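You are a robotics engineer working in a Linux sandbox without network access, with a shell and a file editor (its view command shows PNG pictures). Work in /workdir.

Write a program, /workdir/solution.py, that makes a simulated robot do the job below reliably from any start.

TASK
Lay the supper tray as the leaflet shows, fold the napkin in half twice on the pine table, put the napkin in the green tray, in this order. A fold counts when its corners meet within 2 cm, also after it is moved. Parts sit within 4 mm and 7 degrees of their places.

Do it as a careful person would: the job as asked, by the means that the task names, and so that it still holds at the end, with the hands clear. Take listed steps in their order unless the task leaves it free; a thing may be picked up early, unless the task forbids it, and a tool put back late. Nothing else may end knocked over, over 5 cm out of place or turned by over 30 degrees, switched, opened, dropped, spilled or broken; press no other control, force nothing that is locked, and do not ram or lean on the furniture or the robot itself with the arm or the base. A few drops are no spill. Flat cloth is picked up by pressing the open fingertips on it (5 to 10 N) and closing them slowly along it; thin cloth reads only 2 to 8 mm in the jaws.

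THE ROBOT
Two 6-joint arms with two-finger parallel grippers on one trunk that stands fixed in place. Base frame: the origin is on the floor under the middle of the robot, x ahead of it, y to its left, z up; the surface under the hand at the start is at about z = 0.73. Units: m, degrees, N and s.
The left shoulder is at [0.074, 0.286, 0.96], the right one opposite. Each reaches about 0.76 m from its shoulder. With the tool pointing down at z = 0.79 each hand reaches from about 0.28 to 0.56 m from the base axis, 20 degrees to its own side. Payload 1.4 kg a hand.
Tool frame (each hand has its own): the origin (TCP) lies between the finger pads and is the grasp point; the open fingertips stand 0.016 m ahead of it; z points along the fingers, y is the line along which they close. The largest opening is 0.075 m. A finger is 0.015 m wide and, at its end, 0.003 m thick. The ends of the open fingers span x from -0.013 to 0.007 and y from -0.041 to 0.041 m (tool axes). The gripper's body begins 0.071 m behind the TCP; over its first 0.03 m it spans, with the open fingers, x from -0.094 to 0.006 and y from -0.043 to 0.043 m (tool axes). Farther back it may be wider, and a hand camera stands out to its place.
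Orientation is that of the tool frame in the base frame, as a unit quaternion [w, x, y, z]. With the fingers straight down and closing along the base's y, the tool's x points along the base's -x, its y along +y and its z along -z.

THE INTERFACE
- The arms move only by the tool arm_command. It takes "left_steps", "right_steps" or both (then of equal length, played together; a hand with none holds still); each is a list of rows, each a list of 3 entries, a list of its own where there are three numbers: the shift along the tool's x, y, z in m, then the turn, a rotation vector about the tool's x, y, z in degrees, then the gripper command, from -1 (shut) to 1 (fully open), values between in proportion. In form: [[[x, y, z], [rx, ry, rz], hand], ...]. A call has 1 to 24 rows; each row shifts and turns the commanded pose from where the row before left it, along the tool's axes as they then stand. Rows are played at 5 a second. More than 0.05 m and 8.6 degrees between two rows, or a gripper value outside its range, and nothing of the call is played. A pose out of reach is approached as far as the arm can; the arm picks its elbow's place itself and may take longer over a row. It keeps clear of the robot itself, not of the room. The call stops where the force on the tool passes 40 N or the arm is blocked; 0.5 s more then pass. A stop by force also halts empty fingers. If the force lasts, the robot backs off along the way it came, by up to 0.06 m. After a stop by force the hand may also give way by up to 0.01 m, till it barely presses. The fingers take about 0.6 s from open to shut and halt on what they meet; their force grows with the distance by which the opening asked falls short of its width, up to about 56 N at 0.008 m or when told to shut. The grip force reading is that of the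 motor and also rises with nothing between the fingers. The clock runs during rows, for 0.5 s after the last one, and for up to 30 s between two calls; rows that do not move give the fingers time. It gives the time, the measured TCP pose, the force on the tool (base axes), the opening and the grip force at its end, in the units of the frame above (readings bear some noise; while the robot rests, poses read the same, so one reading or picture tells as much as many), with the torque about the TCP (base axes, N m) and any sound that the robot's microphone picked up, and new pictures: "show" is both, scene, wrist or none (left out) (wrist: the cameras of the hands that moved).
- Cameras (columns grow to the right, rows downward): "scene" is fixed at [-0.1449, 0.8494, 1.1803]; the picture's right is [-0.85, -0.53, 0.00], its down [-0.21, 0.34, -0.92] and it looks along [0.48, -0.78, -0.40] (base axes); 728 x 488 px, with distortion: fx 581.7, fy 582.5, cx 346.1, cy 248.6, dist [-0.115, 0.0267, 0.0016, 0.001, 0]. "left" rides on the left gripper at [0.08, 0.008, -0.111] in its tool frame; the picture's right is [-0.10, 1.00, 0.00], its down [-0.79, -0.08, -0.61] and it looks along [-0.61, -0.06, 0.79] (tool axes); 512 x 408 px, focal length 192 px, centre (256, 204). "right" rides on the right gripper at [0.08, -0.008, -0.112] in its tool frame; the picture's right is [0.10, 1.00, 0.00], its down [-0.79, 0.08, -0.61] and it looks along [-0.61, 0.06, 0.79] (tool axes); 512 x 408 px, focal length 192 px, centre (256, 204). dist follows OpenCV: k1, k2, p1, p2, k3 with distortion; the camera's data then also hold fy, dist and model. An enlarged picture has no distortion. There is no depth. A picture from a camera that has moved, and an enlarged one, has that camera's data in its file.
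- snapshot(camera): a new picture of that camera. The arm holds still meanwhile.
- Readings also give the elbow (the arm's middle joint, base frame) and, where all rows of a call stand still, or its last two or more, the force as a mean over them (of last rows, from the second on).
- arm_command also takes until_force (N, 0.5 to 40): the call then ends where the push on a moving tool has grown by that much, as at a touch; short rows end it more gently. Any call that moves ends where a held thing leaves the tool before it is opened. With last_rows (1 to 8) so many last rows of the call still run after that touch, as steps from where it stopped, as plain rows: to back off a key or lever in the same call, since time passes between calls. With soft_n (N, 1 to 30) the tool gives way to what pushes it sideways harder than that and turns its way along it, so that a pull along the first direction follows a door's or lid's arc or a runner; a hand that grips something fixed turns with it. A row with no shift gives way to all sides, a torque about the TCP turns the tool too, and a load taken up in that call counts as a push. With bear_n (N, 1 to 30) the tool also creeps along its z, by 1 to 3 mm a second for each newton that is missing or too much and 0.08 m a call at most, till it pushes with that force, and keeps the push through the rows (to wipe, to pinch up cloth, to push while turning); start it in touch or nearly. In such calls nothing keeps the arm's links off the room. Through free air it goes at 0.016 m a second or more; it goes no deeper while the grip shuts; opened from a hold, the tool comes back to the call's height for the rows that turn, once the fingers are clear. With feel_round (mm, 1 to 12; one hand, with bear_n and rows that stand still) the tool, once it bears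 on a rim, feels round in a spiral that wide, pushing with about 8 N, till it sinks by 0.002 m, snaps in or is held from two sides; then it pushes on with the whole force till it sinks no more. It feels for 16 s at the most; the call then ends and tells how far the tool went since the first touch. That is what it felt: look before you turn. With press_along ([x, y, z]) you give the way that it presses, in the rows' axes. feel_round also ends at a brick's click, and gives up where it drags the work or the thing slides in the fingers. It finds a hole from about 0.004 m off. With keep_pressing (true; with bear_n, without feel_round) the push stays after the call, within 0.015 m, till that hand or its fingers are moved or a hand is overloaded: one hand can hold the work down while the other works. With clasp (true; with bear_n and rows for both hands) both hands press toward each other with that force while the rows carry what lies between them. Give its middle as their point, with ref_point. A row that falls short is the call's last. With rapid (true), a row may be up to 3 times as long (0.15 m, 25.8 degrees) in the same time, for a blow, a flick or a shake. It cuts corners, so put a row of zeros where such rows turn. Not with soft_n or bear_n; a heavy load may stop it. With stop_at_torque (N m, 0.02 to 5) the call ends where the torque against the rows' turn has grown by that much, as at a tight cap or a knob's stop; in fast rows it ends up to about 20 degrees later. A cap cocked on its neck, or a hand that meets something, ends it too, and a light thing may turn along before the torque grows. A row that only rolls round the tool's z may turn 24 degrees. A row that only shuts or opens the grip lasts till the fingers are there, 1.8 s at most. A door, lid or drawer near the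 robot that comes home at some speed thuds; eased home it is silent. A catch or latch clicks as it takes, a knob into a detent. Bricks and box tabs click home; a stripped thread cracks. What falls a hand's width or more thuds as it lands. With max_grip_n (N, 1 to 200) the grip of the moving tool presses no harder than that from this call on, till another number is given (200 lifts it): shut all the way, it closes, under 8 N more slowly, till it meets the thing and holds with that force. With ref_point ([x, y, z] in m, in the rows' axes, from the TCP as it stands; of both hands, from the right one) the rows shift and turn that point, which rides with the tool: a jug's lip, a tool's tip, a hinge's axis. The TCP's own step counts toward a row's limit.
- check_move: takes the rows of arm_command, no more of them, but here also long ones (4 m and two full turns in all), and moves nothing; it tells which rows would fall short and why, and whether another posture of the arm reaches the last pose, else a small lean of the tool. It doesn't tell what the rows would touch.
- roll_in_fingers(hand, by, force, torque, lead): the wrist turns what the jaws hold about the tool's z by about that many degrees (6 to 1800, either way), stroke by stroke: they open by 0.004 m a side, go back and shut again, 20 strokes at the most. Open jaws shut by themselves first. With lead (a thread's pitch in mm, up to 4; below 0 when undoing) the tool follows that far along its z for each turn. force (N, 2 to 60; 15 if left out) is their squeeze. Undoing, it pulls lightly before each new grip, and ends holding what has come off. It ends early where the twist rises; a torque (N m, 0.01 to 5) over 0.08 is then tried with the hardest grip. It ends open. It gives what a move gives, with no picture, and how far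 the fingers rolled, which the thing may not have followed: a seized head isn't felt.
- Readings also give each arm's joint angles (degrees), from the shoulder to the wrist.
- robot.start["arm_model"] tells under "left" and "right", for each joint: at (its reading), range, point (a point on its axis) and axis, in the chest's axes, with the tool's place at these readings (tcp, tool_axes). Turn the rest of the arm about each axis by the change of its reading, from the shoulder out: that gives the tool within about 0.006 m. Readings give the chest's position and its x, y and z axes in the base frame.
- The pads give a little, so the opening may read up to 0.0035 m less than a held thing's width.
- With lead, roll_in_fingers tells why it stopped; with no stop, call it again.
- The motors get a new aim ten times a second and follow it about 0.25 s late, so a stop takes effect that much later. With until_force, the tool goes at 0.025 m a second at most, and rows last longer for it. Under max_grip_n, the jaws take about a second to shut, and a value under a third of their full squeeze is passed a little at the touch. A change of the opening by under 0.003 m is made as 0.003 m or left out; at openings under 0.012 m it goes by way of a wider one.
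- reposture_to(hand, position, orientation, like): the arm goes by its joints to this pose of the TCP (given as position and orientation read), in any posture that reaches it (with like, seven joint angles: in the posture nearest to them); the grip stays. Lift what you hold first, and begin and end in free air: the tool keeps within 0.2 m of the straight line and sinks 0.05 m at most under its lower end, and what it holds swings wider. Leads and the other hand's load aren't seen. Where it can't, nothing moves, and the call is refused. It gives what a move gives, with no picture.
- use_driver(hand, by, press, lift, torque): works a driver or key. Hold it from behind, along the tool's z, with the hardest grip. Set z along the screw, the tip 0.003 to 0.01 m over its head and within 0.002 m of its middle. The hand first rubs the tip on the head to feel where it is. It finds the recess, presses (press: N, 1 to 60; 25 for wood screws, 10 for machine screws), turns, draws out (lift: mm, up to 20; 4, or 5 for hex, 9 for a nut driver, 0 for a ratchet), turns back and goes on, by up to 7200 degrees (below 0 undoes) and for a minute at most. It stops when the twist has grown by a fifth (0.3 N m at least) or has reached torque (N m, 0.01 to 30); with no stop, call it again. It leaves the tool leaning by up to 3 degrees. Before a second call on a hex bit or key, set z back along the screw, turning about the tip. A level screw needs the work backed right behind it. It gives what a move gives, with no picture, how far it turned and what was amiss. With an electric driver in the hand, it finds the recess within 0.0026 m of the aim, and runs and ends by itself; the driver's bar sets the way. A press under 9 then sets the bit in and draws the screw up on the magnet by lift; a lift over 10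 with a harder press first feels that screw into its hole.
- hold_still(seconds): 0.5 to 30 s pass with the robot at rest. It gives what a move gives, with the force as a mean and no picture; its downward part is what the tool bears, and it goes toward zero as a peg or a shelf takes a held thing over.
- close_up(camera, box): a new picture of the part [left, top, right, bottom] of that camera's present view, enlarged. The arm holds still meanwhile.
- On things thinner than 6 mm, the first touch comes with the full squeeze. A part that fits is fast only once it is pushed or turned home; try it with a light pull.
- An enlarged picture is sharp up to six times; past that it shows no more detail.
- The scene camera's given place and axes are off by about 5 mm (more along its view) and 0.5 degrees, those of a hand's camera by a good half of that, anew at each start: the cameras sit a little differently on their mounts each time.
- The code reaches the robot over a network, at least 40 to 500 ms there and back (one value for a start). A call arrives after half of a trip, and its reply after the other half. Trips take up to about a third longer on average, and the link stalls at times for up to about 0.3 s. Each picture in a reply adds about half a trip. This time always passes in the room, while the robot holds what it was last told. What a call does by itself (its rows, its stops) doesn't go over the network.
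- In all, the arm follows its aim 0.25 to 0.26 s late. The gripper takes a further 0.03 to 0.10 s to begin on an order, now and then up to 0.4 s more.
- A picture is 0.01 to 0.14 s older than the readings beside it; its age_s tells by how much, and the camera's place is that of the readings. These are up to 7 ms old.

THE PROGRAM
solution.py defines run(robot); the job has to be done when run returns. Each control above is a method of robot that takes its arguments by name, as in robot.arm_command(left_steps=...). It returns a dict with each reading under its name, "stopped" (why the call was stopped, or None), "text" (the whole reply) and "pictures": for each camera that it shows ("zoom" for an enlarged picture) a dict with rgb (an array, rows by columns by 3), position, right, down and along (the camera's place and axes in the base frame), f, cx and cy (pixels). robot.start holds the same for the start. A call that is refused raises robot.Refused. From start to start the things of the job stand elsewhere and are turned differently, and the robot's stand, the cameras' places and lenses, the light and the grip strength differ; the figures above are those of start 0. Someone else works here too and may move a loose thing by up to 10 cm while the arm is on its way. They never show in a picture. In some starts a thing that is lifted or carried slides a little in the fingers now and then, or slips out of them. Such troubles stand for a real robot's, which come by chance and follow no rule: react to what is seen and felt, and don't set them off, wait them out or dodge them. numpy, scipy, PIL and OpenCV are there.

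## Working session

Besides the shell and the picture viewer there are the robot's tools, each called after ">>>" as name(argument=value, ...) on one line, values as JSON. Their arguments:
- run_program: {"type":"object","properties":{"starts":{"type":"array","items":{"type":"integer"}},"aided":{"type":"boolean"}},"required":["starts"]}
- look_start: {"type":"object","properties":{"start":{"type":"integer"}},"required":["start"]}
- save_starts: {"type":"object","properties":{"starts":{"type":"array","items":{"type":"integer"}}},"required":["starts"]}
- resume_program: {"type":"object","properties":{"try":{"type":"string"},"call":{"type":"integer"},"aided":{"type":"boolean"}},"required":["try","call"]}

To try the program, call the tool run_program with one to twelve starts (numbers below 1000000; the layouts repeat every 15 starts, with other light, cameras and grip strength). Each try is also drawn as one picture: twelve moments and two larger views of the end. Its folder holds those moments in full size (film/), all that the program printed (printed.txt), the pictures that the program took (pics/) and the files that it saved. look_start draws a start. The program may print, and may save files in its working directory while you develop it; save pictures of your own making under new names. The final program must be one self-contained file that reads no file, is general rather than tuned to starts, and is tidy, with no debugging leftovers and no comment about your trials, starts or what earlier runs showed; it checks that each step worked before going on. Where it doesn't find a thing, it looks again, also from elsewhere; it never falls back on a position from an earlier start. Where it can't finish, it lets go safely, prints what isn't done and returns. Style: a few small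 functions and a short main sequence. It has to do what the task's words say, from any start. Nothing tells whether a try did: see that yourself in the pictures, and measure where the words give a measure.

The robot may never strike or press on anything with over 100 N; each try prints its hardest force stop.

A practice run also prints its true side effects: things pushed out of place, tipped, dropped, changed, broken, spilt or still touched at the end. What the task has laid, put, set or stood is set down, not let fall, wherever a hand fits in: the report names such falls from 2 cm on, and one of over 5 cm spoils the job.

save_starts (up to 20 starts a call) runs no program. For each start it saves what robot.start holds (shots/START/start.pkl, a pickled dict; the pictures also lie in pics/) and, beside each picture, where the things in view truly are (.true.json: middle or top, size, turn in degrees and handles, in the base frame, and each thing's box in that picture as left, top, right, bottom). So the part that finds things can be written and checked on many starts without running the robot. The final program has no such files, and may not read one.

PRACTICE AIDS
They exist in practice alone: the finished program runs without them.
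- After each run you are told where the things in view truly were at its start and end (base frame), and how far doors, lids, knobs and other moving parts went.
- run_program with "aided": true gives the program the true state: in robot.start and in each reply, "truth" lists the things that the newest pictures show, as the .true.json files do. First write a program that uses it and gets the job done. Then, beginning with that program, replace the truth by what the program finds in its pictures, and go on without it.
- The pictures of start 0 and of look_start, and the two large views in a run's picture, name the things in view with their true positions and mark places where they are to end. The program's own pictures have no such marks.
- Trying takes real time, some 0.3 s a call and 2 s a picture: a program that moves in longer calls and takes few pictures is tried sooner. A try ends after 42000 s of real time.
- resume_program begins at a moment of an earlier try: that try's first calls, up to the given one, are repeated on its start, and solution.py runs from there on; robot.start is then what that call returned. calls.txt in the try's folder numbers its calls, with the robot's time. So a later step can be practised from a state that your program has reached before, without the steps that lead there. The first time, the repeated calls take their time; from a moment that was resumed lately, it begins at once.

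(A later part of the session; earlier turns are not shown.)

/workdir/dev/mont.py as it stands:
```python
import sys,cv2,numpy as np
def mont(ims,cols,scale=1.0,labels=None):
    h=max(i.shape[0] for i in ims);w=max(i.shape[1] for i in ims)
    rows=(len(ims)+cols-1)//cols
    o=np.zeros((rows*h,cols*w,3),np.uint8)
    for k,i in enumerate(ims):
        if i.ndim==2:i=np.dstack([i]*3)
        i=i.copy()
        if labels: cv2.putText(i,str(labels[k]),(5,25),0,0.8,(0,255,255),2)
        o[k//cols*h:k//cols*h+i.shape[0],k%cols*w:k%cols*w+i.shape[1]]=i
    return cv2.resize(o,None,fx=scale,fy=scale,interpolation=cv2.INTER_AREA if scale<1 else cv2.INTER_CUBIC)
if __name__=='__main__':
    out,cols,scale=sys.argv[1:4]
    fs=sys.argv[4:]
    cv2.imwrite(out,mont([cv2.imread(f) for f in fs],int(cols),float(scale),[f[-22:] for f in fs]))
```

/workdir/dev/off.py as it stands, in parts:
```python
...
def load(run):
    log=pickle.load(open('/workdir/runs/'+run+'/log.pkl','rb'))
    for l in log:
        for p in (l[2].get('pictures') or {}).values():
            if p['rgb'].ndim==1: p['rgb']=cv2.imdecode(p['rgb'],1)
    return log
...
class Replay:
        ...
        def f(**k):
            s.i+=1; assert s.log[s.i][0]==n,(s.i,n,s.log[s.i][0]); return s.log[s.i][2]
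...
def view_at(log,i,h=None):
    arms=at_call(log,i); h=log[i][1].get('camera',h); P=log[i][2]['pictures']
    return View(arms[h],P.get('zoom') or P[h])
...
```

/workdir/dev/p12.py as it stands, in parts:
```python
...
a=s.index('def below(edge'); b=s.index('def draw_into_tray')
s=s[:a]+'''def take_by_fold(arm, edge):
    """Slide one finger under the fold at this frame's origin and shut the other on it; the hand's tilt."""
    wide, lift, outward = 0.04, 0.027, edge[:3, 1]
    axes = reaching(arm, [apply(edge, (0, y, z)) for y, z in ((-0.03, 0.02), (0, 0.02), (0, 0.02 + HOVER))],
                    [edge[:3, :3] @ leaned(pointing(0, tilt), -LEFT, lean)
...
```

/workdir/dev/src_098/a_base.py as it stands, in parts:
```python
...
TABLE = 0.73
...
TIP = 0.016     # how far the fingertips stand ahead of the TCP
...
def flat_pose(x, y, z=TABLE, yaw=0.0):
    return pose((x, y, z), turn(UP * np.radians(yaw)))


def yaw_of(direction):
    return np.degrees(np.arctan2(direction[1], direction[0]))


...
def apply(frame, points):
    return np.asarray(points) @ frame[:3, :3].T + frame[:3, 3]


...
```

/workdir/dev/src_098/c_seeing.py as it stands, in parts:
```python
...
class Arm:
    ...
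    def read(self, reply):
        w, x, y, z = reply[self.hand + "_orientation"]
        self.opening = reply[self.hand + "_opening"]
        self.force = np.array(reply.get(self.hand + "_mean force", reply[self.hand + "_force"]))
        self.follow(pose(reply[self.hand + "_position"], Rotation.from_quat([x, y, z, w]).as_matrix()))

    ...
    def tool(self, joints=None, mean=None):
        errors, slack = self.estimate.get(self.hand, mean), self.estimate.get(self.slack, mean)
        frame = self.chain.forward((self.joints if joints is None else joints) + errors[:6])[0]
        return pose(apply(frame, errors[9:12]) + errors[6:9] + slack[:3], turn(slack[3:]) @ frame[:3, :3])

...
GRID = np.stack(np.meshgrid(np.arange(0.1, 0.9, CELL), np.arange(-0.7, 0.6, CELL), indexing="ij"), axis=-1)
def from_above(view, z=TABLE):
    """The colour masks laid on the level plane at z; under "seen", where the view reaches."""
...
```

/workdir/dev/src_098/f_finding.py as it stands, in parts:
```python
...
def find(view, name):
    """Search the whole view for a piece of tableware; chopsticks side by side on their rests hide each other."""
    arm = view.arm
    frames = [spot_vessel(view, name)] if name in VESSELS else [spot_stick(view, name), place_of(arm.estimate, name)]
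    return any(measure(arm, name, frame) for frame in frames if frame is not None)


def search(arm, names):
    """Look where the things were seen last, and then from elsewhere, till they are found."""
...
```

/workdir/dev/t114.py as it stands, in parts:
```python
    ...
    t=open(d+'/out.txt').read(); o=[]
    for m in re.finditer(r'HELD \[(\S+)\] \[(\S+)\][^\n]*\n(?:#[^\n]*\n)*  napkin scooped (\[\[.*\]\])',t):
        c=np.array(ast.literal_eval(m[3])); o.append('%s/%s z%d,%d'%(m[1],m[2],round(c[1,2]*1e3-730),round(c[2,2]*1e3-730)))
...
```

View /workdir/dev/m1.jpg

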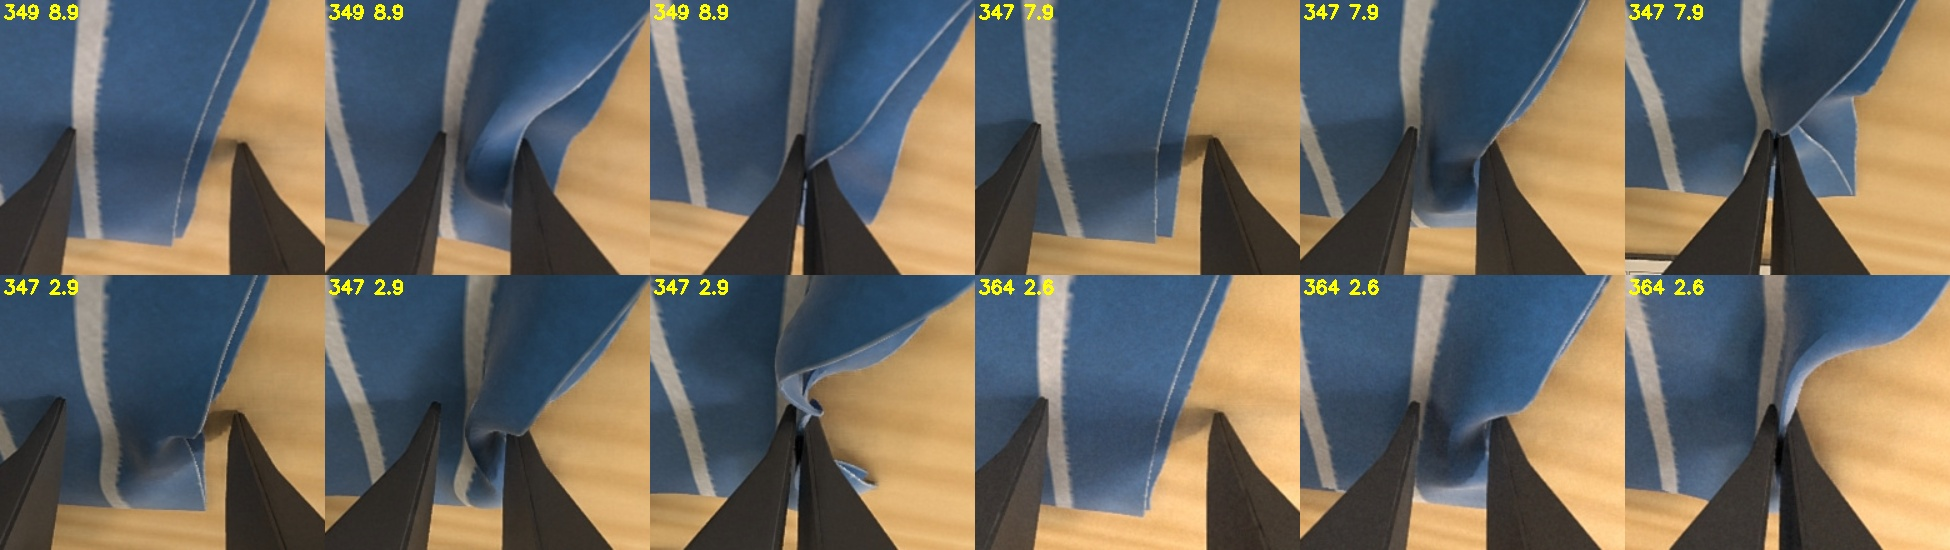

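```bash
cd /workdir/dev; cat off.py; cat t123.py | head -40; ls ../runs/*/log.pkl | awk -F/ '{print $3}' | cut -c1-3 | uniq -c | tr '\n' ' '
```

```text
"""offline helpers: exec the sources, draw fits"""
import glob,pickle,sys,time,json
from mont import mont
SHOWN=[];VERB=[True]
def TRACE(kind,*a):
    if kind=='fit':
        view,name,mean,points,pixels,found,matched,res=a
        TRACE.last=(name,len(found),int(found.sum()),int(matched),round(float(np.median(abs(res))),2))
        if VERB[0]: print('   fit',*TRACE.last)
        if not hasattr(view,'im'): view.im=cv2.resize(np.uint8(np.clip(view.rgb[...,::-1],0,255)),None,fx=2,fy=2,interpolation=cv2.INTER_CUBIC); SHOWN.append(view.im)
        u=view.pixels(apply(view.arm.estimate.where(name,mean),points),view.camera(mean))
        for p,q,f in zip(u,pixels,found):
            cv2.circle(view.im,tuple(np.int32(p*2+1).tolist()),2 if view.f<250 else 5,(255,255,0) if f else (255,0,255),-1)
            if f: cv2.circle(view.im,tuple(np.int32(q*2+1).tolist()),1,(0,0,255),-1)
    elif VERB[0]: print('  ',kind,*a)
for f in sorted(glob.glob('/workdir/src/*.py')): exec(compile(open(f).read(),f,'exec'))
np.set_printoptions(linewidth=200,suppress=True,precision=4)
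A=np.array
def load(run):
    log=pickle.load(open('/workdir/runs/'+run+'/log.pkl','rb'))
    for l in log:
        for p in (l[2].get('pictures') or {}).values():
            if p['rgb'].ndim==1: p['rgb']=cv2.imdecode(p['rgb'],1)
    return log
def arm_str(a):
    e=a.estimate.get(a.hand); return ' '.join(str(np.round(v,1)) for v in(np.degrees(e[:6]),e[6:9]*1e3,e[9:12]*1e3,e[12:15]*1e3,np.degrees(e[15:])))
class Replay:
    class Refused(Exception): pass
    def __init__(s,log): s.log=log; s.i=0; s.start=log[0][2]
    def __getattr__(s,n):
        def f(**k):
            s.i+=1; assert s.log[s.i][0]==n,(s.i,n,s.log[s.i][0]); return s.log[s.i][2]
        return f
def at_call(log,i):
    """arms in the state before call i, then having read its reply"""
    e,st,extra=pickle.loads(log[i][3]); est=Estimate(); r=Replay(log); r.i=i; arms={h:Arm(r,h,est) for h in HANDS}; est.__dict__.update(e)
    for a,d in zip(arms.values(),st):
        a.__dict__.update(d)
        if a.hand+'_position' in log[i][2]: a.read(log[i][2])
    return arms
def view_at(log,i,h=None):
    arms=at_call(log,i); h=log[i][1].get('camera',h); P=log[i][2]['pictures']
    return View(arms[h],P.get('zoom') or P[h])
def truth_at(log,i):
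    T={}
    for l in log[:i+1]:
        st=[t for t in l[2].get('truth') or [] if t['name']=='long chopstick']
        if st: T['sticks']=st
        for t in l[2].get('truth') or []: T[t['name']]=t
    return T
from off import *
import re,glob,sys
VERB[0]=False
def meas(log,i):
    v=view_at(log,i); a=v.arm; T=a.tool(); w=a.opening
    side=np.sign(T[1,1]); inner=apply(T,(0,-side*w/2,TIP)); outer=apply(T,(0,side*w/2,TIP))
    yaw=yaw_of(outer-inner)-90; F=flat_pose(inner[0],inner[1],inner[2]-0.0005,yaw)
    C=v.colours()
    def line(p,q,m):
        P=np.linspace(p,q,241); return P,sample(m,v.pixels(apply(F,P))[None])[0]>.5
    cloth=C['cloth']|C['white']
    P,m=line((0.03,0.012,0),(0.15,0.012,0),cloth); far=P[np.argmax(~m&~np.roll(m,-3)),0]
    out=[]
    for x in (-0.015,-0.045):
        P,m=line((x,-0.012,0),(x,0.016,0),C['white']); out.append(P[m,1].mean() if m.any() else np.nan)
    P,m=line((-0.015,0.015,0),(-0.015,0.075,0),C['wood']); hem=P[np.argmax(m),1]
    z=T[:3,2]@F[:3,:3]
    return far*1e3,out[0]*1e3,out[1]*1e3,hem*1e3,np.degrees(np.arcsin(z[0])),np.degrees(np.arcsin(z[1])),(outer-inner)[2]*1e3
for d in sorted(glob.glob('/workdir/runs/0*_start*')):
    run=d.split('/')[-1]
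    if run[:3] not in sys.argv[1:]: continue
    t=open(d+'/out.txt').read()
    if 'napkin FOLD1' not in t: continue
    t=t[t.index('napkin FOLD1'):]
    if 'napkin down' in t: t=t[:t.index('napkin down')]
    H=re.findall(r'HELD \[([\d.]+)\] \[([\d.]+)\]',t)
    c=[int(v) for v in re.findall(r"^#(\d+) close_up \{'camera': 'right', 'box': \[126",t,re.M)]
    if not H or len(c)<3*len(H): continue
    log=load(run); cc=np.array(eval(re.search(r'napkin FOLD1 (\[\[.*?\]\])',t).group(1)))*1e3
    u=unit(cc[1]-cc[0]); dl=cc[2]-cc[1]
    for n,h in enumerate(H):
        try: p=meas(log,c[3*n]); q=meas(log,c[3*n+1])
        except Exception as e: print(run,e); continue
        print('%s %s L%-2d #%d held %4s z %4s | far %5.1f stripe %5.1f %5.1f hem %5.1f tilt %4.1f roll %4.1f dz %4.1f | swept far %5.1f stripe %5.1f roll %4.1f | layers x %3.0f y %3.0f'%(run[:3],run[9:],int(run[9:])%15,n,*h,*p,q[0],q[2],q[5],dl@np.cross(u,UP),dl@u),flush=True)
      2 003       3 004       1 005       6 006       6 007       6 008       6 009       2 010       1 011       5 012       5 013       8 014       8 015       6 016       9 018       8 019       3 020       9 021       9 022       1 023       1 024       1 025       1 026      11 027      10 028       2 030       1 031       1 032       1 033      12 036      12 037      12 038       1 039       1 040       1 041      12 042       1 043       1 044       1 045       1 046       1 047       1 048       1 049       1 050       1 051       1 052       1 053       1 054       1 055       1 056       1 057      12 058       1 059       1 060       1 061       1 062       1 063       1 064       1 065       1 066       1 067      12 068      12 069       1 070       1 071       1 072       1 073       1 074       1 075      12 076       1 077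       1 078      12 079       1 080       1 081       1 082       1 083       1 084       1 085       1 086       1 087       1 088      12 089       1 090       1 091       1 092       1 093       1 094       1 095       1 096       1 097      12 098 
```

```bash
cd /workdir; cat src/c_seeing.py src/e_survey.py
```

```text
# ---------------------------------------------------------------- seeing

class Arm:
    """One arm with the estimate of its errors."""

    # Joint offsets, shift of the base, shift of the tool, shift and turn of the camera.
    SIGMA = np.r_[np.radians([0.5, 1, 1, 4, 3, 4]), [0.02] * 3, [0.006] * 3, [0.003] * 3, [0.005] * 3]
    # What those leave unexplained; it changes as the joints move.
    SLACK = np.array([0.0012] * 3 + [0.004] * 3)

    def __init__(self, robot, hand, estimate):
        start = robot.start
        self.robot, self.hand, self.estimate, self.slack = robot, hand, estimate, hand + " slack"
        self.chain = Chain(start["arm_model"][hand], np.array(start["chest position"]))
        self.joints, self.side = self.chain.home, 1 if hand == "left" else -1
        estimate.reset(hand, 0.0, self.SIGMA)
        estimate.reset(self.slack, 0.0, self.SLACK)
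        self.read(start)
        self.aim, self.asked, self.load = self.reading, self.opening, 0.0
        self.mount = np.linalg.inv(self.reading) @ camera_reading(start["pictures"][hand])
        self.gains = colour_gains(start["pictures"][hand]["rgb"])
        self.anchor()

    def anchor(self):
        """Take in that the fingertips lie within some millimetres of their reading."""
        def residuals(mean):
            return (self.tool(mean=mean) - self.reading)[:3, 3] / 0.007
        self.estimate.update(residuals, [self.hand], 9)

    def read(self, reply):
        w, x, y, z = reply[self.hand + "_orientation"]
        self.opening = reply[self.hand + "_opening"]
        self.force = np.array(reply.get(self.hand + "_mean force", reply[self.hand + "_force"]))
        self.follow(pose(reply[self.hand + "_position"], Rotation.from_quat([x, y, z, w]).as_matrix()))

    def follow(self, reading):
        joints = self.chain.inverse(reading, self.joints)[0]
        kept = np.exp(-np.linalg.norm(joints - self.joints))
        self.estimate.fade(self.slack, kept, self.SLACK * np.sqrt(1 - kept ** 2))
        self.reading, self.joints = reading, joints

    def tool(self, joints=None, mean=None):
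        errors, slack = self.estimate.get(self.hand, mean), self.estimate.get(self.slack, mean)
        frame = self.chain.forward((self.joints if joints is None else joints) + errors[:6])[0]
        return pose(apply(frame, errors[9:12]) + errors[6:9] + slack[:3], turn(slack[3:]) @ frame[:3, :3])

    def camera_in_tool(self, mean=None):
        errors = self.estimate.get(self.hand, mean)
        return pose(self.mount[:3, 3] + errors[12:15], turn(errors[15:]) @ self.mount[:3, :3])

    def joints_for(self, target):
        """The joint readings at which the tool truly has this pose, and the distance left over."""
        errors, slack = self.estimate.get(self.hand), self.estimate.get(self.slack)
        rotation = turn(-slack[3:]) @ target[:3, :3]
        position = target[:3, 3] - slack[:3] - errors[6:9] - rotation @ errors[9:12]
        joints, miss = self.chain.inverse(pose(position, rotation), self.chain.home)
        return joints - errors[:6], miss

    def reading_for(self, target):
        joints = self.joints_for(target)[0]
        return self.chain.forward(joints)[0] @ np.linalg.inv(self.tool(joints)) @ target

    def bend(self, joints):
        """The elbow's angle, less a margin for how far the wrist truly lies from where it reads."""
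        shift = np.r_[self.estimate.get(self.hand)[6:9], 0, 0, 0]
        change = np.linalg.pinv(self.chain.forward(joints)[1])[2] @ shift
        return joints[2] + min(0.75 * change, -0.5 * change)

    def room(self, target):
        """Degrees left to the nearest joint limit, or to a stretched elbow; below 0 out of reach."""
        joints, miss = self.joints_for(target)
        if miss > 1e-3:
            return -90.0
        low, high = self.chain.limits.T
        return np.degrees(min(*(joints - low), *(high - joints), 2 * (self.bend(joints) - STRETCHED)))

    def nearer(self, target, by):
        return shifted(target, by * unit((self.chain.points[0] - target[:3, 3]) * (1, 1, 0)))

    def check_reach(self, target):
        if self.room(target) < 0 and self.room(self.nearer(target, 0.012)) < 0:
            raise Failed("a pose is out of reach")

    def drawn_in(self, reading):
        """This reading, or one nearer to the shoulder if it would stretch the elbow."""
        for _ in range(20):
            if self.bend(self.chain.inverse(reading, self.joints)[0]) > STRETCHED - 0.02:
                break
            reading = self.nearer(reading, 0.004)
        return reading


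def camera_reading(picture):
    axes = np.c_[picture["right"], picture["down"], picture["along"]]
    return pose(picture["position"], turn(turn_of(axes)))


def hues(rgb):
    """How far each pixel tends to yellow rather than blue, and to red rather than green."""
    r, g, b = np.moveaxis(np.log(rgb + 6), -1, 0)
    return g - b, r - 1.45 * g + 0.45 * b


def colour_gains(rgb):
    """The gains that take a camera's colour cast and dimness out of a picture of the pine table."""
    rgb, gains = cv2.blur(np.float32(rgb), (3, 3)), np.ones(3)
    for _ in range(3):
        warm, tint = hues(rgb * gains)
        woody = (rgb[..., 0] > 45) & (rgb[..., 0] < 250) & (np.abs(tint - PINE_TINT) < 0.17) & (warm > 0.25)
        if woody.mean() > 0.02:
            excess = np.median(warm[woody]) - PINE_WARMTH
            gains *= np.exp([PINE_TINT - np.median(tint[woody]) - 0.45 * excess, 0, excess])
            gains *= max(1, PINE_LIGHT / np.median(rgb[woody, 1])) / gains[1]
    return np.float32(gains)


class View:
    """A picture from a hand's camera. It is to be used before that hand moves on."""

    def __init__(self, arm, picture):
        arm.follow(camera_reading(picture) @ np.linalg.inv(arm.mount))
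        self.arm, self.f, self.centre = arm, picture["f"], np.array([picture["cx"], picture["cy"]]) - 0.5
        self.rgb = cv2.GaussianBlur(picture["rgb"] * arm.gains, (0, 0), 0.7)

    def camera(self, mean=None):
        return self.arm.tool(mean=mean) @ self.arm.camera_in_tool(mean)

    def pixels(self, points, camera=None):
        local = apply(np.linalg.inv(self.camera() if camera is None else camera), points)
        return self.f * local[..., :2] / np.maximum(local[..., 2:], 1e-3) + self.centre

    def on_plane(self, pixels, z):
        camera = self.camera()
        rays = np.c_[(pixels - self.centre) / self.f, np.ones(len(pixels))] @ camera[:3, :3].T
        return camera[:3, 3] + rays * (z - camera[2, 3]) / np.minimum(rays[:, 2:], -1e-3)

    def open_pixels(self):
        """1 where the hand's own gripper doesn't hide the room."""
        mask = np.ones(self.rgb.shape[:2], np.float32)
        for piece in gripper_pieces(self.arm.opening):
            outline = cv2.convexHull(np.int32(self.pixels(piece, self.arm.camera_in_tool()).round()))
            cv2.fillConvexPoly(mask, outline, 0)
            cv2.polylines(mask, [outline], True, 0, int(self.f / 50))
        return mask

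    def colours(self):
        """Masks of the colours that tell the things apart."""
        warm, tint = hues(self.rgb)
        lit = self.rgb.max(axis=2) > 30
        woody = lit & (np.abs(tint) < 0.13) & (warm > 0.25)
        wood = np.median(warm[woody]) if woody.mean() > 0.05 else PINE_WARMTH
        blue = ndimage.binary_opening(lit & (warm < wood - 0.52) & (tint < -0.16))
        return {
            "red": lit & (tint > 0.25),
            "brown": (tint > 0.14) & (warm > 0.1),
            "green": lit & (tint < -0.16) & (warm > -0.04),
            "blue": blue,
            "cloth": lit & (warm < wood - 0.45) & (self.rgb[..., 2] > 1.18 * self.rgb[..., 0]),
            "pale": lit & (warm < wood - 0.28) & (tint > -0.2),
            "navy": (warm < wood - 0.48) & ~ndimage.binary_dilation(blue, iterations=4),
            "wood": woody & (warm > wood - 0.14),
            "white": (np.abs(tint) < 0.1) & (warm > -0.1) & (warm < wood - 0.2) & (self.rgb[..., 1] > 70),
        }


def sample(image, pixels):
    pixels = np.float32(np.clip(pixels, -9999, 9999))
    return cv2.remap(np.float32(image), pixels[..., 0], pixels[..., 1], cv2.INTER_LINEAR)


def find_edge(view, edge, camera, reach, clear):
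    """Search across an edge for its step in colour: its points in view, their pixels, normals, success.

    The camera's pose is given in the frame of the thing.
    """
    points, directions, shown = edge.seen_from(camera)
    pixels, rows = view.pixels(points, camera), np.arange(len(points))
    along = unit(view.pixels(points + 1e-4 * directions, camera) - pixels)
    normals = along[:, ::-1] * [-1, 1]
    scale = view.f / np.linalg.norm(points - camera[:3, 3], axis=1)
    offsets = np.outer(np.maximum(reach * scale, 2.5), np.linspace(-1.25, 1.25, 51))
    lines = pixels[:, None] + offsets[..., None] * normals[:, None]
    profile = np.mean([sample(view.rgb, lines + aside * along[:, None]) for aside in (-1.5, 0, 1.5)], axis=0)
    spacing = np.median(offsets[:, 1] - offsets[:, 0])
    blur = max(1.0, 0.8 / spacing)
    drop = -ndimage.gaussian_filter1d(CONTRAST[edge.colour](*np.moveaxis(profile, -1, 0)), blur, order=1)
    drop *= 2.5 * blur / (profile.mean(axis=(1, 2))[:, None] + 20)
    merit = drop * np.exp(-np.linspace(-1, 1, 51) ** 2)
    peaks = (merit == ndimage.maximum_filter1d(merit, 5)) & (drop > 0.04)
    best = 5 + np.argmax((merit * peaks)[:, 5:-5], axis=1)
    found = peaks[rows, best]
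    free = sample(clear, lines) > 0.99
    seen = free[:, 20:31].all(axis=1) & shown
    found &= free[rows, best - 4] & free[rows, best + 4]
    return [a[seen] for a in (points, lines[rows, best], normals / np.hypot(1, 0.0008 * scale)[:, None], found)]


def unhidden(view, name):
    """1 where neither the gripper nor a vessel hides this thing."""
    estimate, clear = view.arm.estimate, view.open_pixels()

    def distance(thing):
        return np.linalg.norm(estimate.get(thing)[:2] - view.camera()[:2, 3])

    for other in VESSELS.keys() & estimate.slots.keys() - {name}:
        outline = view.pixels(apply(estimate.where(other), BODIES[other]))
        if np.abs(outline).max() < 1e4 and (name not in VESSELS or distance(other) < distance(name) + 0.03):
            cv2.fillConvexPoly(clear, cv2.convexHull(np.int32(outline)), 0)
    return clear


def fit(view, name, reach=0.005, least=0.55, mean=None, edges=None):
    """Lay a thing's edges on the picture; if enough of them match, update its pose and the arm's errors."""
    estimate, clear = view.arm.estimate, unhidden(view, name)
    mean = estimate.mean if mean is None else mean

    def residuals(values):
        expected = view.pixels(apply(estimate.where(name, values), points[found]), view.camera(values))
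        return np.sum((expected - pixels[found]) * normals[found], axis=1)

    for width in [*np.geomspace(reach, 0.0015, 2 + int(reach / 0.004)), 0.0015]:
        camera = np.linalg.inv(estimate.where(name, mean)) @ view.camera(mean)
        parts = [find_edge(view, edge, camera, width, clear) for edge in edges or EDGES[name]]
        points, pixels, normals, found = map(np.concatenate, zip(*parts))
        if found.sum() < 12:
            return False
        mean, cov = estimate.solve(residuals, [view.arm.hand, view.arm.slack, name], mean, max(0.8, width / 0.003))
    matched = np.sum(np.abs(residuals(mean)) < 1.0)
    TRACE("fit", view, name, mean, points, pixels, found, matched, residuals(mean))  # DEV
    if matched < max(12, least * len(found)):
        return False
    estimate.mean, estimate.cov = mean, cov
    return True


def fit_fingers(view):
    """Correct the camera's place on the hand by where the ends of the open fingers show."""
    arm = view.arm
    ends = [(FINGER_END + [0, arm.opening / 2, 0]) * [1, side, 1] for side in (1, -1)]
    slopes = np.gradient(cv2.GaussianBlur(np.log(view.rgb + 10), (0, 0), view.f / 400), axis=(1, 0))
    shifts = np.array(list(itertools.product(np.linspace(-0.07, 0.07, 85) * view.f, repeat=2)))
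    seen = []
    for end in ends:
        corners = view.pixels(end, arm.camera_in_tool())
        outline = np.concatenate([np.linspace(a, b, count, endpoint=False)
                                  for a, b, count in zip(corners, corners[1:], (24, 4, 12, 12))])
        along, lines = unit(np.diff(outline, axis=0)), outline[:-1] + shifts[:, None]
        step = sample(slopes[0], lines) * along[:, 1:] - sample(slopes[1], lines) * along[:, :1]
        seen.append(corners[2] + shifts[np.sqrt(np.linalg.norm(step, axis=2)).sum(axis=1).argmax()])

    def residuals(mean):
        expected = view.pixels([end[2] for end in ends], arm.camera_in_tool(mean))
        return np.ravel(expected - seen) / (0.003 * view.f)

    arm.estimate.update(residuals, [arm.hand], 6)
    TRACE("fingers", np.round(residuals(arm.estimate.mean), 1))  # DEV


# The table seen from above, as a grid of cells.
CELL = 0.002
GRID = np.stack(np.meshgrid(np.arange(0.1, 0.9, CELL), np.arange(-0.7, 0.6, CELL), indexing="ij"), axis=-1)


def from_above(view, z=TABLE):
    """The colour masks laid on the level plane at z; under "seen", where the view reaches."""
    pixels = view.pixels(np.dstack([GRID, np.full(GRID.shape[:2], z)]))
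    seen = sample(view.open_pixels(), pixels) > 0.99
    masks = {name: seen & (sample(mask, pixels) > 0.5) for name, mask in view.colours().items()}
    masks["cloth"] &= sample(cv2.erode(unhidden(view, "napkin"), None), pixels) > 0.99
    return {"seen": seen, "rgb": sample(view.rgb, pixels), **masks}


def stencil(outlines, yaw, margin):
    """Grid masks of some convex outlines turned by yaw, and of a band round them."""
    size = int((np.linalg.norm(np.concatenate(outlines), axis=1).max() + margin) / CELL) + 2
    inside = np.zeros((2 * size + 1, 2 * size + 1), np.uint8)
    for outline in outlines:
        cells = outline[:, :2] @ flat_pose(0, 0, 0, yaw)[:2, :2].T / CELL + size
        cv2.fillConvexPoly(inside, np.int32(cells[:, ::-1].round()), 1)
    distance = cv2.distanceTransform(1 - inside, cv2.DIST_L2, 3) * CELL
    return np.float32(inside), np.float32((distance > 0.4 * margin) & (distance < margin))


def best_match(mask, around, seen, outlines, yaws=(0,), margin=0.02):
    """Where the outlines are filled by one mask and surrounded by the other: (score, x, y, yaw)."""
    def share(image, kernel):
        total, visible = (cv2.filter2D(np.float32(a), -1, kernel, borderType=cv2.BORDER_CONSTANT)
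                          for a in (image & seen, seen))
        return total / np.maximum(visible, 0.6 * kernel.sum())

    matches = []
    for yaw in yaws:
        inside, band = stencil(outlines, yaw, margin)
        score = share(mask, inside) * share(around, band)
        score = cv2.GaussianBlur(score, (0, 0), 2)
        cell = np.unravel_index(score.argmax(), score.shape)
        matches.append((score[cell], *GRID[cell], yaw))
    return max(matches)


# ---------------------------------------------------------------- looking round

# Poses (x, y, z, yaw, tilt, roll) of the left and the right hand, well above all that stands on the table.
LOOKOUTS = [
    ((0.33, 0.28, 0.93, 0, -5, 0), (0.30, -0.28, 0.93, 0, -5, 0)),
    ((0.38, 0.28, 0.90, 70, 5, 0), (0.36, -0.20, 0.88, -75, 10, 0)),
    ((0.35, -0.08, 0.90, -5, -5, -20), (0.45, -0.32, 0.93, 0, 0, 0)),
    ((0.40, 0.28, 0.88, -75, 15, 0), (0.38, -0.30, 0.88, 70, 15, 0)),
]
ON_TABLE = [0.05, 0.05, 1e-4, 1e-4, 1e-4, 0.2]    # how uncertain the place and the turn of a tray are at first
TRAYS = {"tray": ("red", TRAY_HALF, 0.008), "green tray": ("green", (GREEN_HALF, GREEN_HALF), 0.02)}


def lookout(x, y, z, *angles):
    return pose((x, y, z), pointing(*angles))


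def find_tray(view, name, known):
    """Search the whole view for one of the trays; if its place is known, this tells the arm's errors."""
    estimate, (colour, half, height) = view.arm.estimate, TRAYS[name]
    masks = from_above(view, TABLE + height)
    score, x, y, yaw = best_match(masks[colour], ~masks[colour], masks["seen"], [rectangle(*half)], range(-40, 45, 8))
    TRACE("find", name, np.round([score, x, y, yaw], 3))  # DEV
    if score < 0.5:
        return False
    before = estimate.mean.copy(), estimate.cov.copy(), dict(estimate.slots)
    if not known:
        estimate.put(name, flat_pose(x, y, TABLE, yaw), ON_TABLE)
    middle = view.pixels((x, y, TABLE))
    mean, _ = estimate.solve(lambda m: (view.pixels(estimate.get(name, m)[:3], view.camera(m)) - middle) / 4,
                             [view.arm.hand, name], estimate.mean, 99)
    if (known and fit(view, name, 0.014, mean=mean)) or fit(view, name, 0.025, mean=mean):
        return True
    estimate.mean, estimate.cov, estimate.slots = before
    return False


def find_wall(view):
    """Where the table ends to the right of the tray, counted from the tray's middle."""
    estimate, masks = view.arm.estimate, from_above(view)
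    x, y = estimate.get("tray")[:2]
    rows, ys = np.abs(GRID[:, 0, 0] - x - 0.15) < 0.2, GRID[0, :, 1]
    bare = masks["wood"][rows].sum(axis=0) <= 0.25 * masks["seen"][rows].sum(axis=0)
    wall = ys[bare & (ys < y - TRAY_HALF[1] - 0.02)].max()
    TRACE("wall", wall - y)  # DEV
    return wall - y


def overview(arms):
    """The colour masks of the whole table, each half as the hand above it sees it."""
    estimate = arms[0].estimate
    x = max(estimate.get("tray")[0] - 0.02, 0.27)
    y = (estimate.get("tray")[1] + estimate.get("green tray")[1]) / 2
    reply = move({arm: [lookout(x, y + 0.15 * arm.side, 1.03, -8 * arm.side, 15)] for arm in arms},
                 step=0.04, opening=WIDE, show="wrist")
    views = [View(arm, reply["pictures"][arm.hand]) for arm in arms]
    for view, (nearer, farther) in zip(views[::-1], itertools.permutations(TRAYS)):
        if not fit(view, nearer, 0.012):
            find_tray(view, nearer, False)
        fit(view, farther, 0.012)
    left, right = map(from_above, views)
    on_left = left["seen"] & ((GRID[..., 1] > y) | ~right["seen"])
    return {name: np.where(on_left, left[name], right[name]) for name in left if name != "rgb"}


def find_obstacles(estimate, masks):
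    """Find the chopsticks' stand by its dark rails, and the leaflet by its lower edge."""
    ahead, left = np.moveaxis(GRID - estimate.get("tray")[:2], -1, 0)
    dark = masks["brown"] & (left > TRAY_HALF[1] + 0.01) & (ahead < 0.2)
    rails = [rectangle(0.014, 0.06), *(rectangle(0.035, 0.006) + (0, y) for y in (-0.063, 0.063))]
    score, x, y, yaw = best_match(dark, ~dark, masks["seen"], rails, range(-40, 41, 4))
    TRACE("stand", np.round([score, x, y, yaw], 3))  # DEV
    if score > 0.25:
        estimate.put("stand", flat_pose(x, y, TABLE, yaw), [0.01] * 6)
    paper = ndimage.binary_opening(masks["white"], iterations=3) & (ahead > 0.2)
    foot = paper & np.roll(masks["wood"] | masks["cloth"], 7, axis=0)
    depth, width = BOXES["leaflet"].half
    score, x, y, yaw = best_match(foot, ~foot, masks["seen"], [rectangle(0.005, width)], range(-30, 31, 2))
    TRACE("leaflet", np.round([score, x, y, yaw], 3))  # DEV
    if score > 0.25:
        estimate.put("leaflet", flat_pose(x, y, TABLE, yaw) @ pose((depth - 0.007, 0, 0)), [0.01] * 6)


def survey(arms):
    """Look at the trays from several sides, which finds them and tells the arms' errors."""
    reply, known, walls, views = arms[0].robot.start, set(), [], {arm: [] for arm in arms}
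    for poses in [None] + LOOKOUTS:
        if poses:
            reply = move({arm: [lookout(*p)] for arm, p in zip(arms, poses)}, show="wrist")
        for arm, nearest in zip(arms[::-1], TRAYS):
            view = View(arm, reply["pictures"][arm.hand])
            views[arm].append(view)
            for name in dict.fromkeys([nearest, "tray"]):
                if (name == nearest or name in known) and find_tray(view, name, name in known):
                    known.add(name)
            if nearest == "tray" and "tray" in known:
                walls.append(find_wall(view))
    for arm in arms:
        view = View(arm, reply["pictures"][arm.hand])
        view.rgb = np.mean([v.rgb for v in views[arm]], axis=0)
        fit_fingers(view)
    if len(known) < len(TRAYS):
        raise Failed("the trays were not found")
    arm.estimate.reset("wall", arm.estimate.get("tray")[1] + np.median(walls), [0.01])
    find_obstacles(arm.estimate, overview(arms))
```

```bash
cd /workdir/dev; cat > t125.py <<'EOF'
# share of cloth beside the outer finger after the scoop vs. outcome
from off import *
import re,glob,sys
VERB[0]=False
for d in sorted(glob.glob('/workdir/runs/0*_start*')):
    run=d.split('/')[-1]
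    if run[:3] not in sys.argv[1:]: continue
    try: t=open(d+'/out.txt').read()
    except: continue
    L=t.split('\n'); log=None
    for i,l in enumerate(L):
        if 'napkin scooped' not in l: continue
        m=re.match(r"#(\d+) snapshot",L[i-1])
        if not m: continue
        log=log or load(run); v=view_at(log,int(m.group(1))); a=v.arm; T=a.tool(); tp=apply(T,(0,0,TIP))
        ydir=T[:3,1]*np.sign(T[1,1]); F=flat_pose(tp[0],tp[1],TABLE,yaw_of(ydir)-90)
        M=from_above(v); loc=(GRID-F[:2,3])@F[:2,:2]
        out=[]
        for x0,x1,y0,y1 in((-0.01,0.015,0.012,0.026),(0.0,0.02,0.012,0.026),(0.005,0.025,0.014,0.028)):
            box=(loc[...,0]>x0)&(loc[...,0]<x1)&(loc[...,1]>y0)&(loc[...,1]<y1)&M['seen']
            out.append('%.2f/%.2f(%d)'%(M['cloth'][box].mean(),M['wood'][box].mean(),box.sum()))
        rest='\n'.join(L[i+1:]); nxt=rest.find('napkin scooped'); dn=re.search(r'napkin down (\[\[.*?\]\])',rest)
        if dn and (nxt<0 or dn.start()<nxt):
            c=np.array(eval(dn.group(1)))*1e3; res='c1-c2 %3.0f'%np.linalg.norm(c[1]-c[2])
        else: res='retry'
        print(run,'L%-2d'%(int(run[9:])%15),'o=%.1f'%(a.opening*1e3),*out,res,flush=True)
EOF
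python3 t125.py 058 068 069 076 079 089 090 091 092 093 094 095 096 097 098 2>&1 | awk '{split($4,a,"/"); if (a[1]>0.15 || $NF=="retry" || $NF>25 || substr($3,3)<2.15) print; else n++} END{print n" others"}'
```

```text
058_start231 L6  o=2.1 0.00/1.00(87) 0.00/1.00(60) 0.00/1.00(54) c1-c2  52
058_start234 L9  o=1.6 0.05/0.87(86) 0.00/1.00(67) 0.00/1.00(66) retry
058_start234 L9  o=2.4 0.59/0.26(88) 0.24/0.57(70) 0.01/0.80(71) c1-c2  19
058_start237 L12 o=6.8 0.01/0.83(69) 0.00/0.98(41) 0.00/0.97(40) retry
058_start244 L4  o=2.0 0.99/0.00(87) 0.95/0.00(65) 0.92/0.00(65) retry
058_start244 L4  o=2.0 0.25/0.63(87) 0.00/0.97(64) 0.00/1.00(61) c1-c2  34
058_start250 L10 o=1.5 0.85/0.03(86) 0.89/0.00(64) 0.87/0.00(63) retry
058_start250 L10 o=2.3 0.02/0.89(87) 0.02/0.89(63) 0.10/0.69(62) c1-c2  67
076_start261 L6  o=2.6 0.35/0.53(83) 0.03/0.89(63) 0.00/1.00(62) c1-c2  40
076_start265 L10 o=7.8 0.00/1.00(77) 0.00/1.00(48) 0.00/1.00(46) retry
076_start265 L10 o=2.4 0.25/0.59(83) 0.00/0.97(58) 0.00/1.00(58) c1-c2  21
076_start279 L9  o=7.2 0.53/0.31(75) 0.11/0.64(44) 0.00/0.93(40) retry
076_start280 L10 o=2.7 0.00/1.00(82) 0.00/1.00(56) 0.00/1.00(54) c1-c2  68
079_start299 L14 o=2.7 0.17/0.67(89) 0.00/1.00(65) 0.00/1.00(63) c1-c2  20
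079_start304 L4  o=1.6 0.81/0.02(84) 0.77/0.02(61) 0.66/0.08(59) retry
079_start304 L4  o=9.5 0.51/0.25(73) 0.17/0.52(42) 0.03/0.84(38) retry
079_start304 L4  o=2.1 0.47/0.33(87) 0.15/0.63(65) 0.02/0.91(64) c1-c2  58
079_start319 L4  o=2.4 0.02/0.88(86) 0.00/0.98(65) 0.00/1.00(64) c1-c2  26
089_start336 L6  o=9.4 0.65/0.16(68) 0.28/0.44(39) 0.08/0.71(38) retry
089_start336 L6  o=8.1 0.57/0.26(80) 0.21/0.54(52) 0.02/0.88(48) retry
089_start336 L6  o=8.1 0.60/0.27(77) 0.23/0.55(47) 0.00/0.90(39) retry
089_start336 L6  o=8.3 0.64/0.24(72) 0.27/0.55(44) 0.05/0.88(41) retry
089_start336 L6  o=2.1 0.28/0.56(82) 0.00/0.93(61) 0.00/1.00(60) c1-c2  18
089_start338 L8  o=9.9 0.25/0.60(72) 0.00/0.93(40) 0.00/0.97(35) retry
089_start338 L8  o=10.4 0.41/0.36(76) 0.00/0.70(46) 0.00/1.00(39) retry
089_start342 L12 o=2.5 0.13/0.11(83) 0.00/0.16(64) 0.00/0.09(64) c1-c2  75
089_start343 L13 o=2.4 0.21/0.62(82) 0.00/0.92(62) 0.00/1.00(63) c1-c2  10
089_start344 L14 o=9.9 0.15/0.54(71) 0.00/0.83(41) 0.00/0.85(33) retry
089_start344 L14 o=2.3 0.71/0.06(86) 0.40/0.28(65) 0.14/0.57(65) c1-c2  50
089_start345 L0  o=2.4 0.32/0.51(84) 0.02/0.89(65) 0.00/1.00(64) c1-c2  71
098_start347 L2  o=1.8 0.93/0.01(88) 0.99/0.00(70) 0.96/0.00(70) retry
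098_start348 L3  o=2.1 0.06/0.82(80) 0.00/1.00(57) 0.00/0.91(57) c1-c2  27
098_start349 L4  o=1.9 0.99/0.00(88) 0.96/0.00(68) 0.97/0.00(67) c1-c2 176
098_start379 L4  o=2.5 0.74/0.07(88) 0.44/0.26(68) 0.20/0.52(64) c1-c2  52
36 others
```

```bash
cd /workdir/dev; cat t124.py; python3 t124.py 089 098 2>&1 | tail -45 | cut -c1-220
```

```text
import re,glob,sys,numpy as np
for d in sorted(glob.glob('/workdir/runs/*_start*')):
    run=d.split('/')[-1]
    if run[:3] not in sys.argv[1:]: continue
    t=open(d+'/out.txt').read()
    F=re.findall(r'FINAL   ERR (\w+) chopstick est-true \[(.*?)\] true-place \[(.*?)\]',t)
    if not F: continue
    v=lambda s:np.array(s.split(),float)
    pre=t[:t.index('FINAL')]
    close=[v(re.findall(r'ERR %s chopstick est-true \[(.*?)\]'%n,pre)[-2]) for n in('first','second') if len(re.findall(r'ERR %s chopstick est-true'%n,pre))>1]
    f=lambda a:'%4.1f,%4.1f'%tuple(a[:2])
    print(run[9:],'L%-2d'%(int(run[9:])%15),'n',len(F)//2,'tries',t.count('chopstick again'),'| held bias',*map(f,close),'| top bias',*[f(v(x[1])) for x in F[-2:]],'| first',*[f(v(x[2])) for x in F[:2]],'| last %.1f'%max(np.hypot(*v(x[2])[:2]) for x in F[-2:]))
335 L5  n 1 tries 0 | held bias  0.9, 0.0  1.6, 1.5 | top bias -0.1, 1.3  0.3, 1.3 | first  2.5,-1.0 -1.0,-2.0 | last 2.7
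336 L6  n 1 tries 0 | held bias  1.3, 1.6  1.0, 2.0 | top bias  0.4, 0.7  0.8, 0.5 | first  0.5,-1.0 -2.0,-1.0 | last 2.2
337 L7  n 1 tries 0 | held bias  0.7,-1.9  0.6,-3.2 | top bias -0.9, 0.4  0.6, 1.1 | first -0.5, 2.0 -2.0, 2.0 | last 2.8
338 L8  n 1 tries 0 | held bias  0.7, 0.7  0.9, 0.3 | top bias  0.8, 1.2  0.4, 0.7 | first  1.5,-2.0  0.0,-1.0 | last 2.5
339 L9  n 1 tries 0 | held bias  1.2, 1.1  0.8,-0.3 | top bias  0.1, 0.9  0.6, 0.5 | first  1.5, 0.0 -1.0, 1.0 | last 1.5
340 L10 n 1 tries 0 | held bias  1.0, 0.7  1.5, 1.2 | top bias  1.0, 0.7  0.6, 0.6 | first  1.5,-2.0  0.0,-2.0 | last 2.5
341 L11 n 1 tries 0 | held bias  1.6, 0.2  0.6, 0.5 | top bias  0.3, 0.7  0.5, 1.1 | first  0.5, 0.0 -1.0, 0.0 | last 1.0
342 L12 n 3 tries 6 | held bias  1.8,-3.8  1.8,-3.1 | top bias  0.6, 1.3  0.3, 0.8 | first  0.5, 4.0 -2.0, 3.0 | last 2.2
343 L13 n 1 tries 1 | held bias  1.7, 1.5  0.9,-0.4 | top bias  0.3, 0.9  0.4, 1.0 | first -1.5,-2.0 -2.0,-1.0 | last 2.5
344 L14 n 1 tries 0 | held bias  0.3, 0.1  1.0,-0.8 | top bias  1.1, 0.5  0.9, 0.8 | first  0.5, 0.0 -1.0,-1.0 | last 1.4
345 L0  n 1 tries 0 | held bias  0.2,-0.5  0.1, 2.9 | top bias -0.1, 0.5  0.1, 1.1 | first  2.5, 1.0 -0.0,-3.0 | last 3.0
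346 L1  n 1 tries 0 | held bias  1.0, 1.1  1.5, 1.4 | top bias  1.3, 0.8  0.7, 0.9 | first  0.5,-1.0  0.0,-2.0 | last 2.0
347 L2  n 1 tries 0 | held bias  0.2, 0.2  1.0, 1.4 | top bias  0.9, 0.5  0.6, 0.7 | first  0.5, 0.0 -0.0, 0.0 | last 0.5
348 L3  n 1 tries 0 | held bias  1.1, 0.3  0.9, 0.1 | top bias  1.3, 0.3  0.7, 0.6 | first  0.5, 0.0 -1.0,-1.0 | last 1.4
349 L4  n 1 tries 0 | held bias  1.5, 0.8  1.2,-0.1 | top bias -0.3, 0.5  0.8, 0.5 | first  2.5,-1.0 -2.0,-1.0 | last 2.7
350 L5  n 1 tries 0 | held bias  0.4, 0.8  1.3,-0.9 | top bias  1.6,-0.1  1.6,-0.3 | first -0.5,-1.0 -2.0, 1.0 | last 2.2
351 L6  n 1 tries 0 | held bias  1.0,-0.8  1.0,-0.3 | top bias  0.2, 0.6 -0.4, 1.0 | first  0.5, 1.0 -1.0, 0.0 | last 1.1
353 L8  n 1 tries 0 | held bias  0.6, 0.7  0.4, 0.7 | top bias  0.7, 0.6 -0.1, 0.3 | first  0.5,-1.0 -1.0,-1.0 | last 1.4
355 L10 n 1 tries 0 | held bias  1.2, 0.3  1.4, 0.8 | top bias -0.1, 0.9  0.6, 0.8 | first -0.5,-1.0 -1.0,-2.0 | last 2.2
357 L12 n 1 tries 0 | held bias  1.2, 0.5  1.0, 0.0 | top bias  0.2, 0.7  0.8, 0.8 | first -0.5,-1.0 -1.0,-1.0 | last 1.4
362 L2  n 2 tries 0 | held bias  0.9, 0.4  1.2, 1.0 | top bias  0.4, 0.2  1.2, 0.8 | first  3.5, 0.0 -2.0,-1.0 | last 3.2
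363 L3  n 2 tries 0 | held bias  0.4,-0.5  1.0,-0.4 | top bias  0.4, 1.2  1.7, 0.3 | first  1.5, 1.0 -1.0, 1.0 | last 4.1
364 L4  n 1 tries 0 | held bias  0.5,-0.3  1.1,-1.0 | top bias  0.0, 0.8  0.6, 1.0 | first  1.5, 1.0 -2.0, 1.0 | last 2.2
379 L4  n 1 tries 0 | held bias  1.4, 0.5  1.5, 0.7 | top bias  0.4, 0.3  0.2, 0.7 | first  1.5, 0.0 -2.0, 0.0 | last 2.0
```

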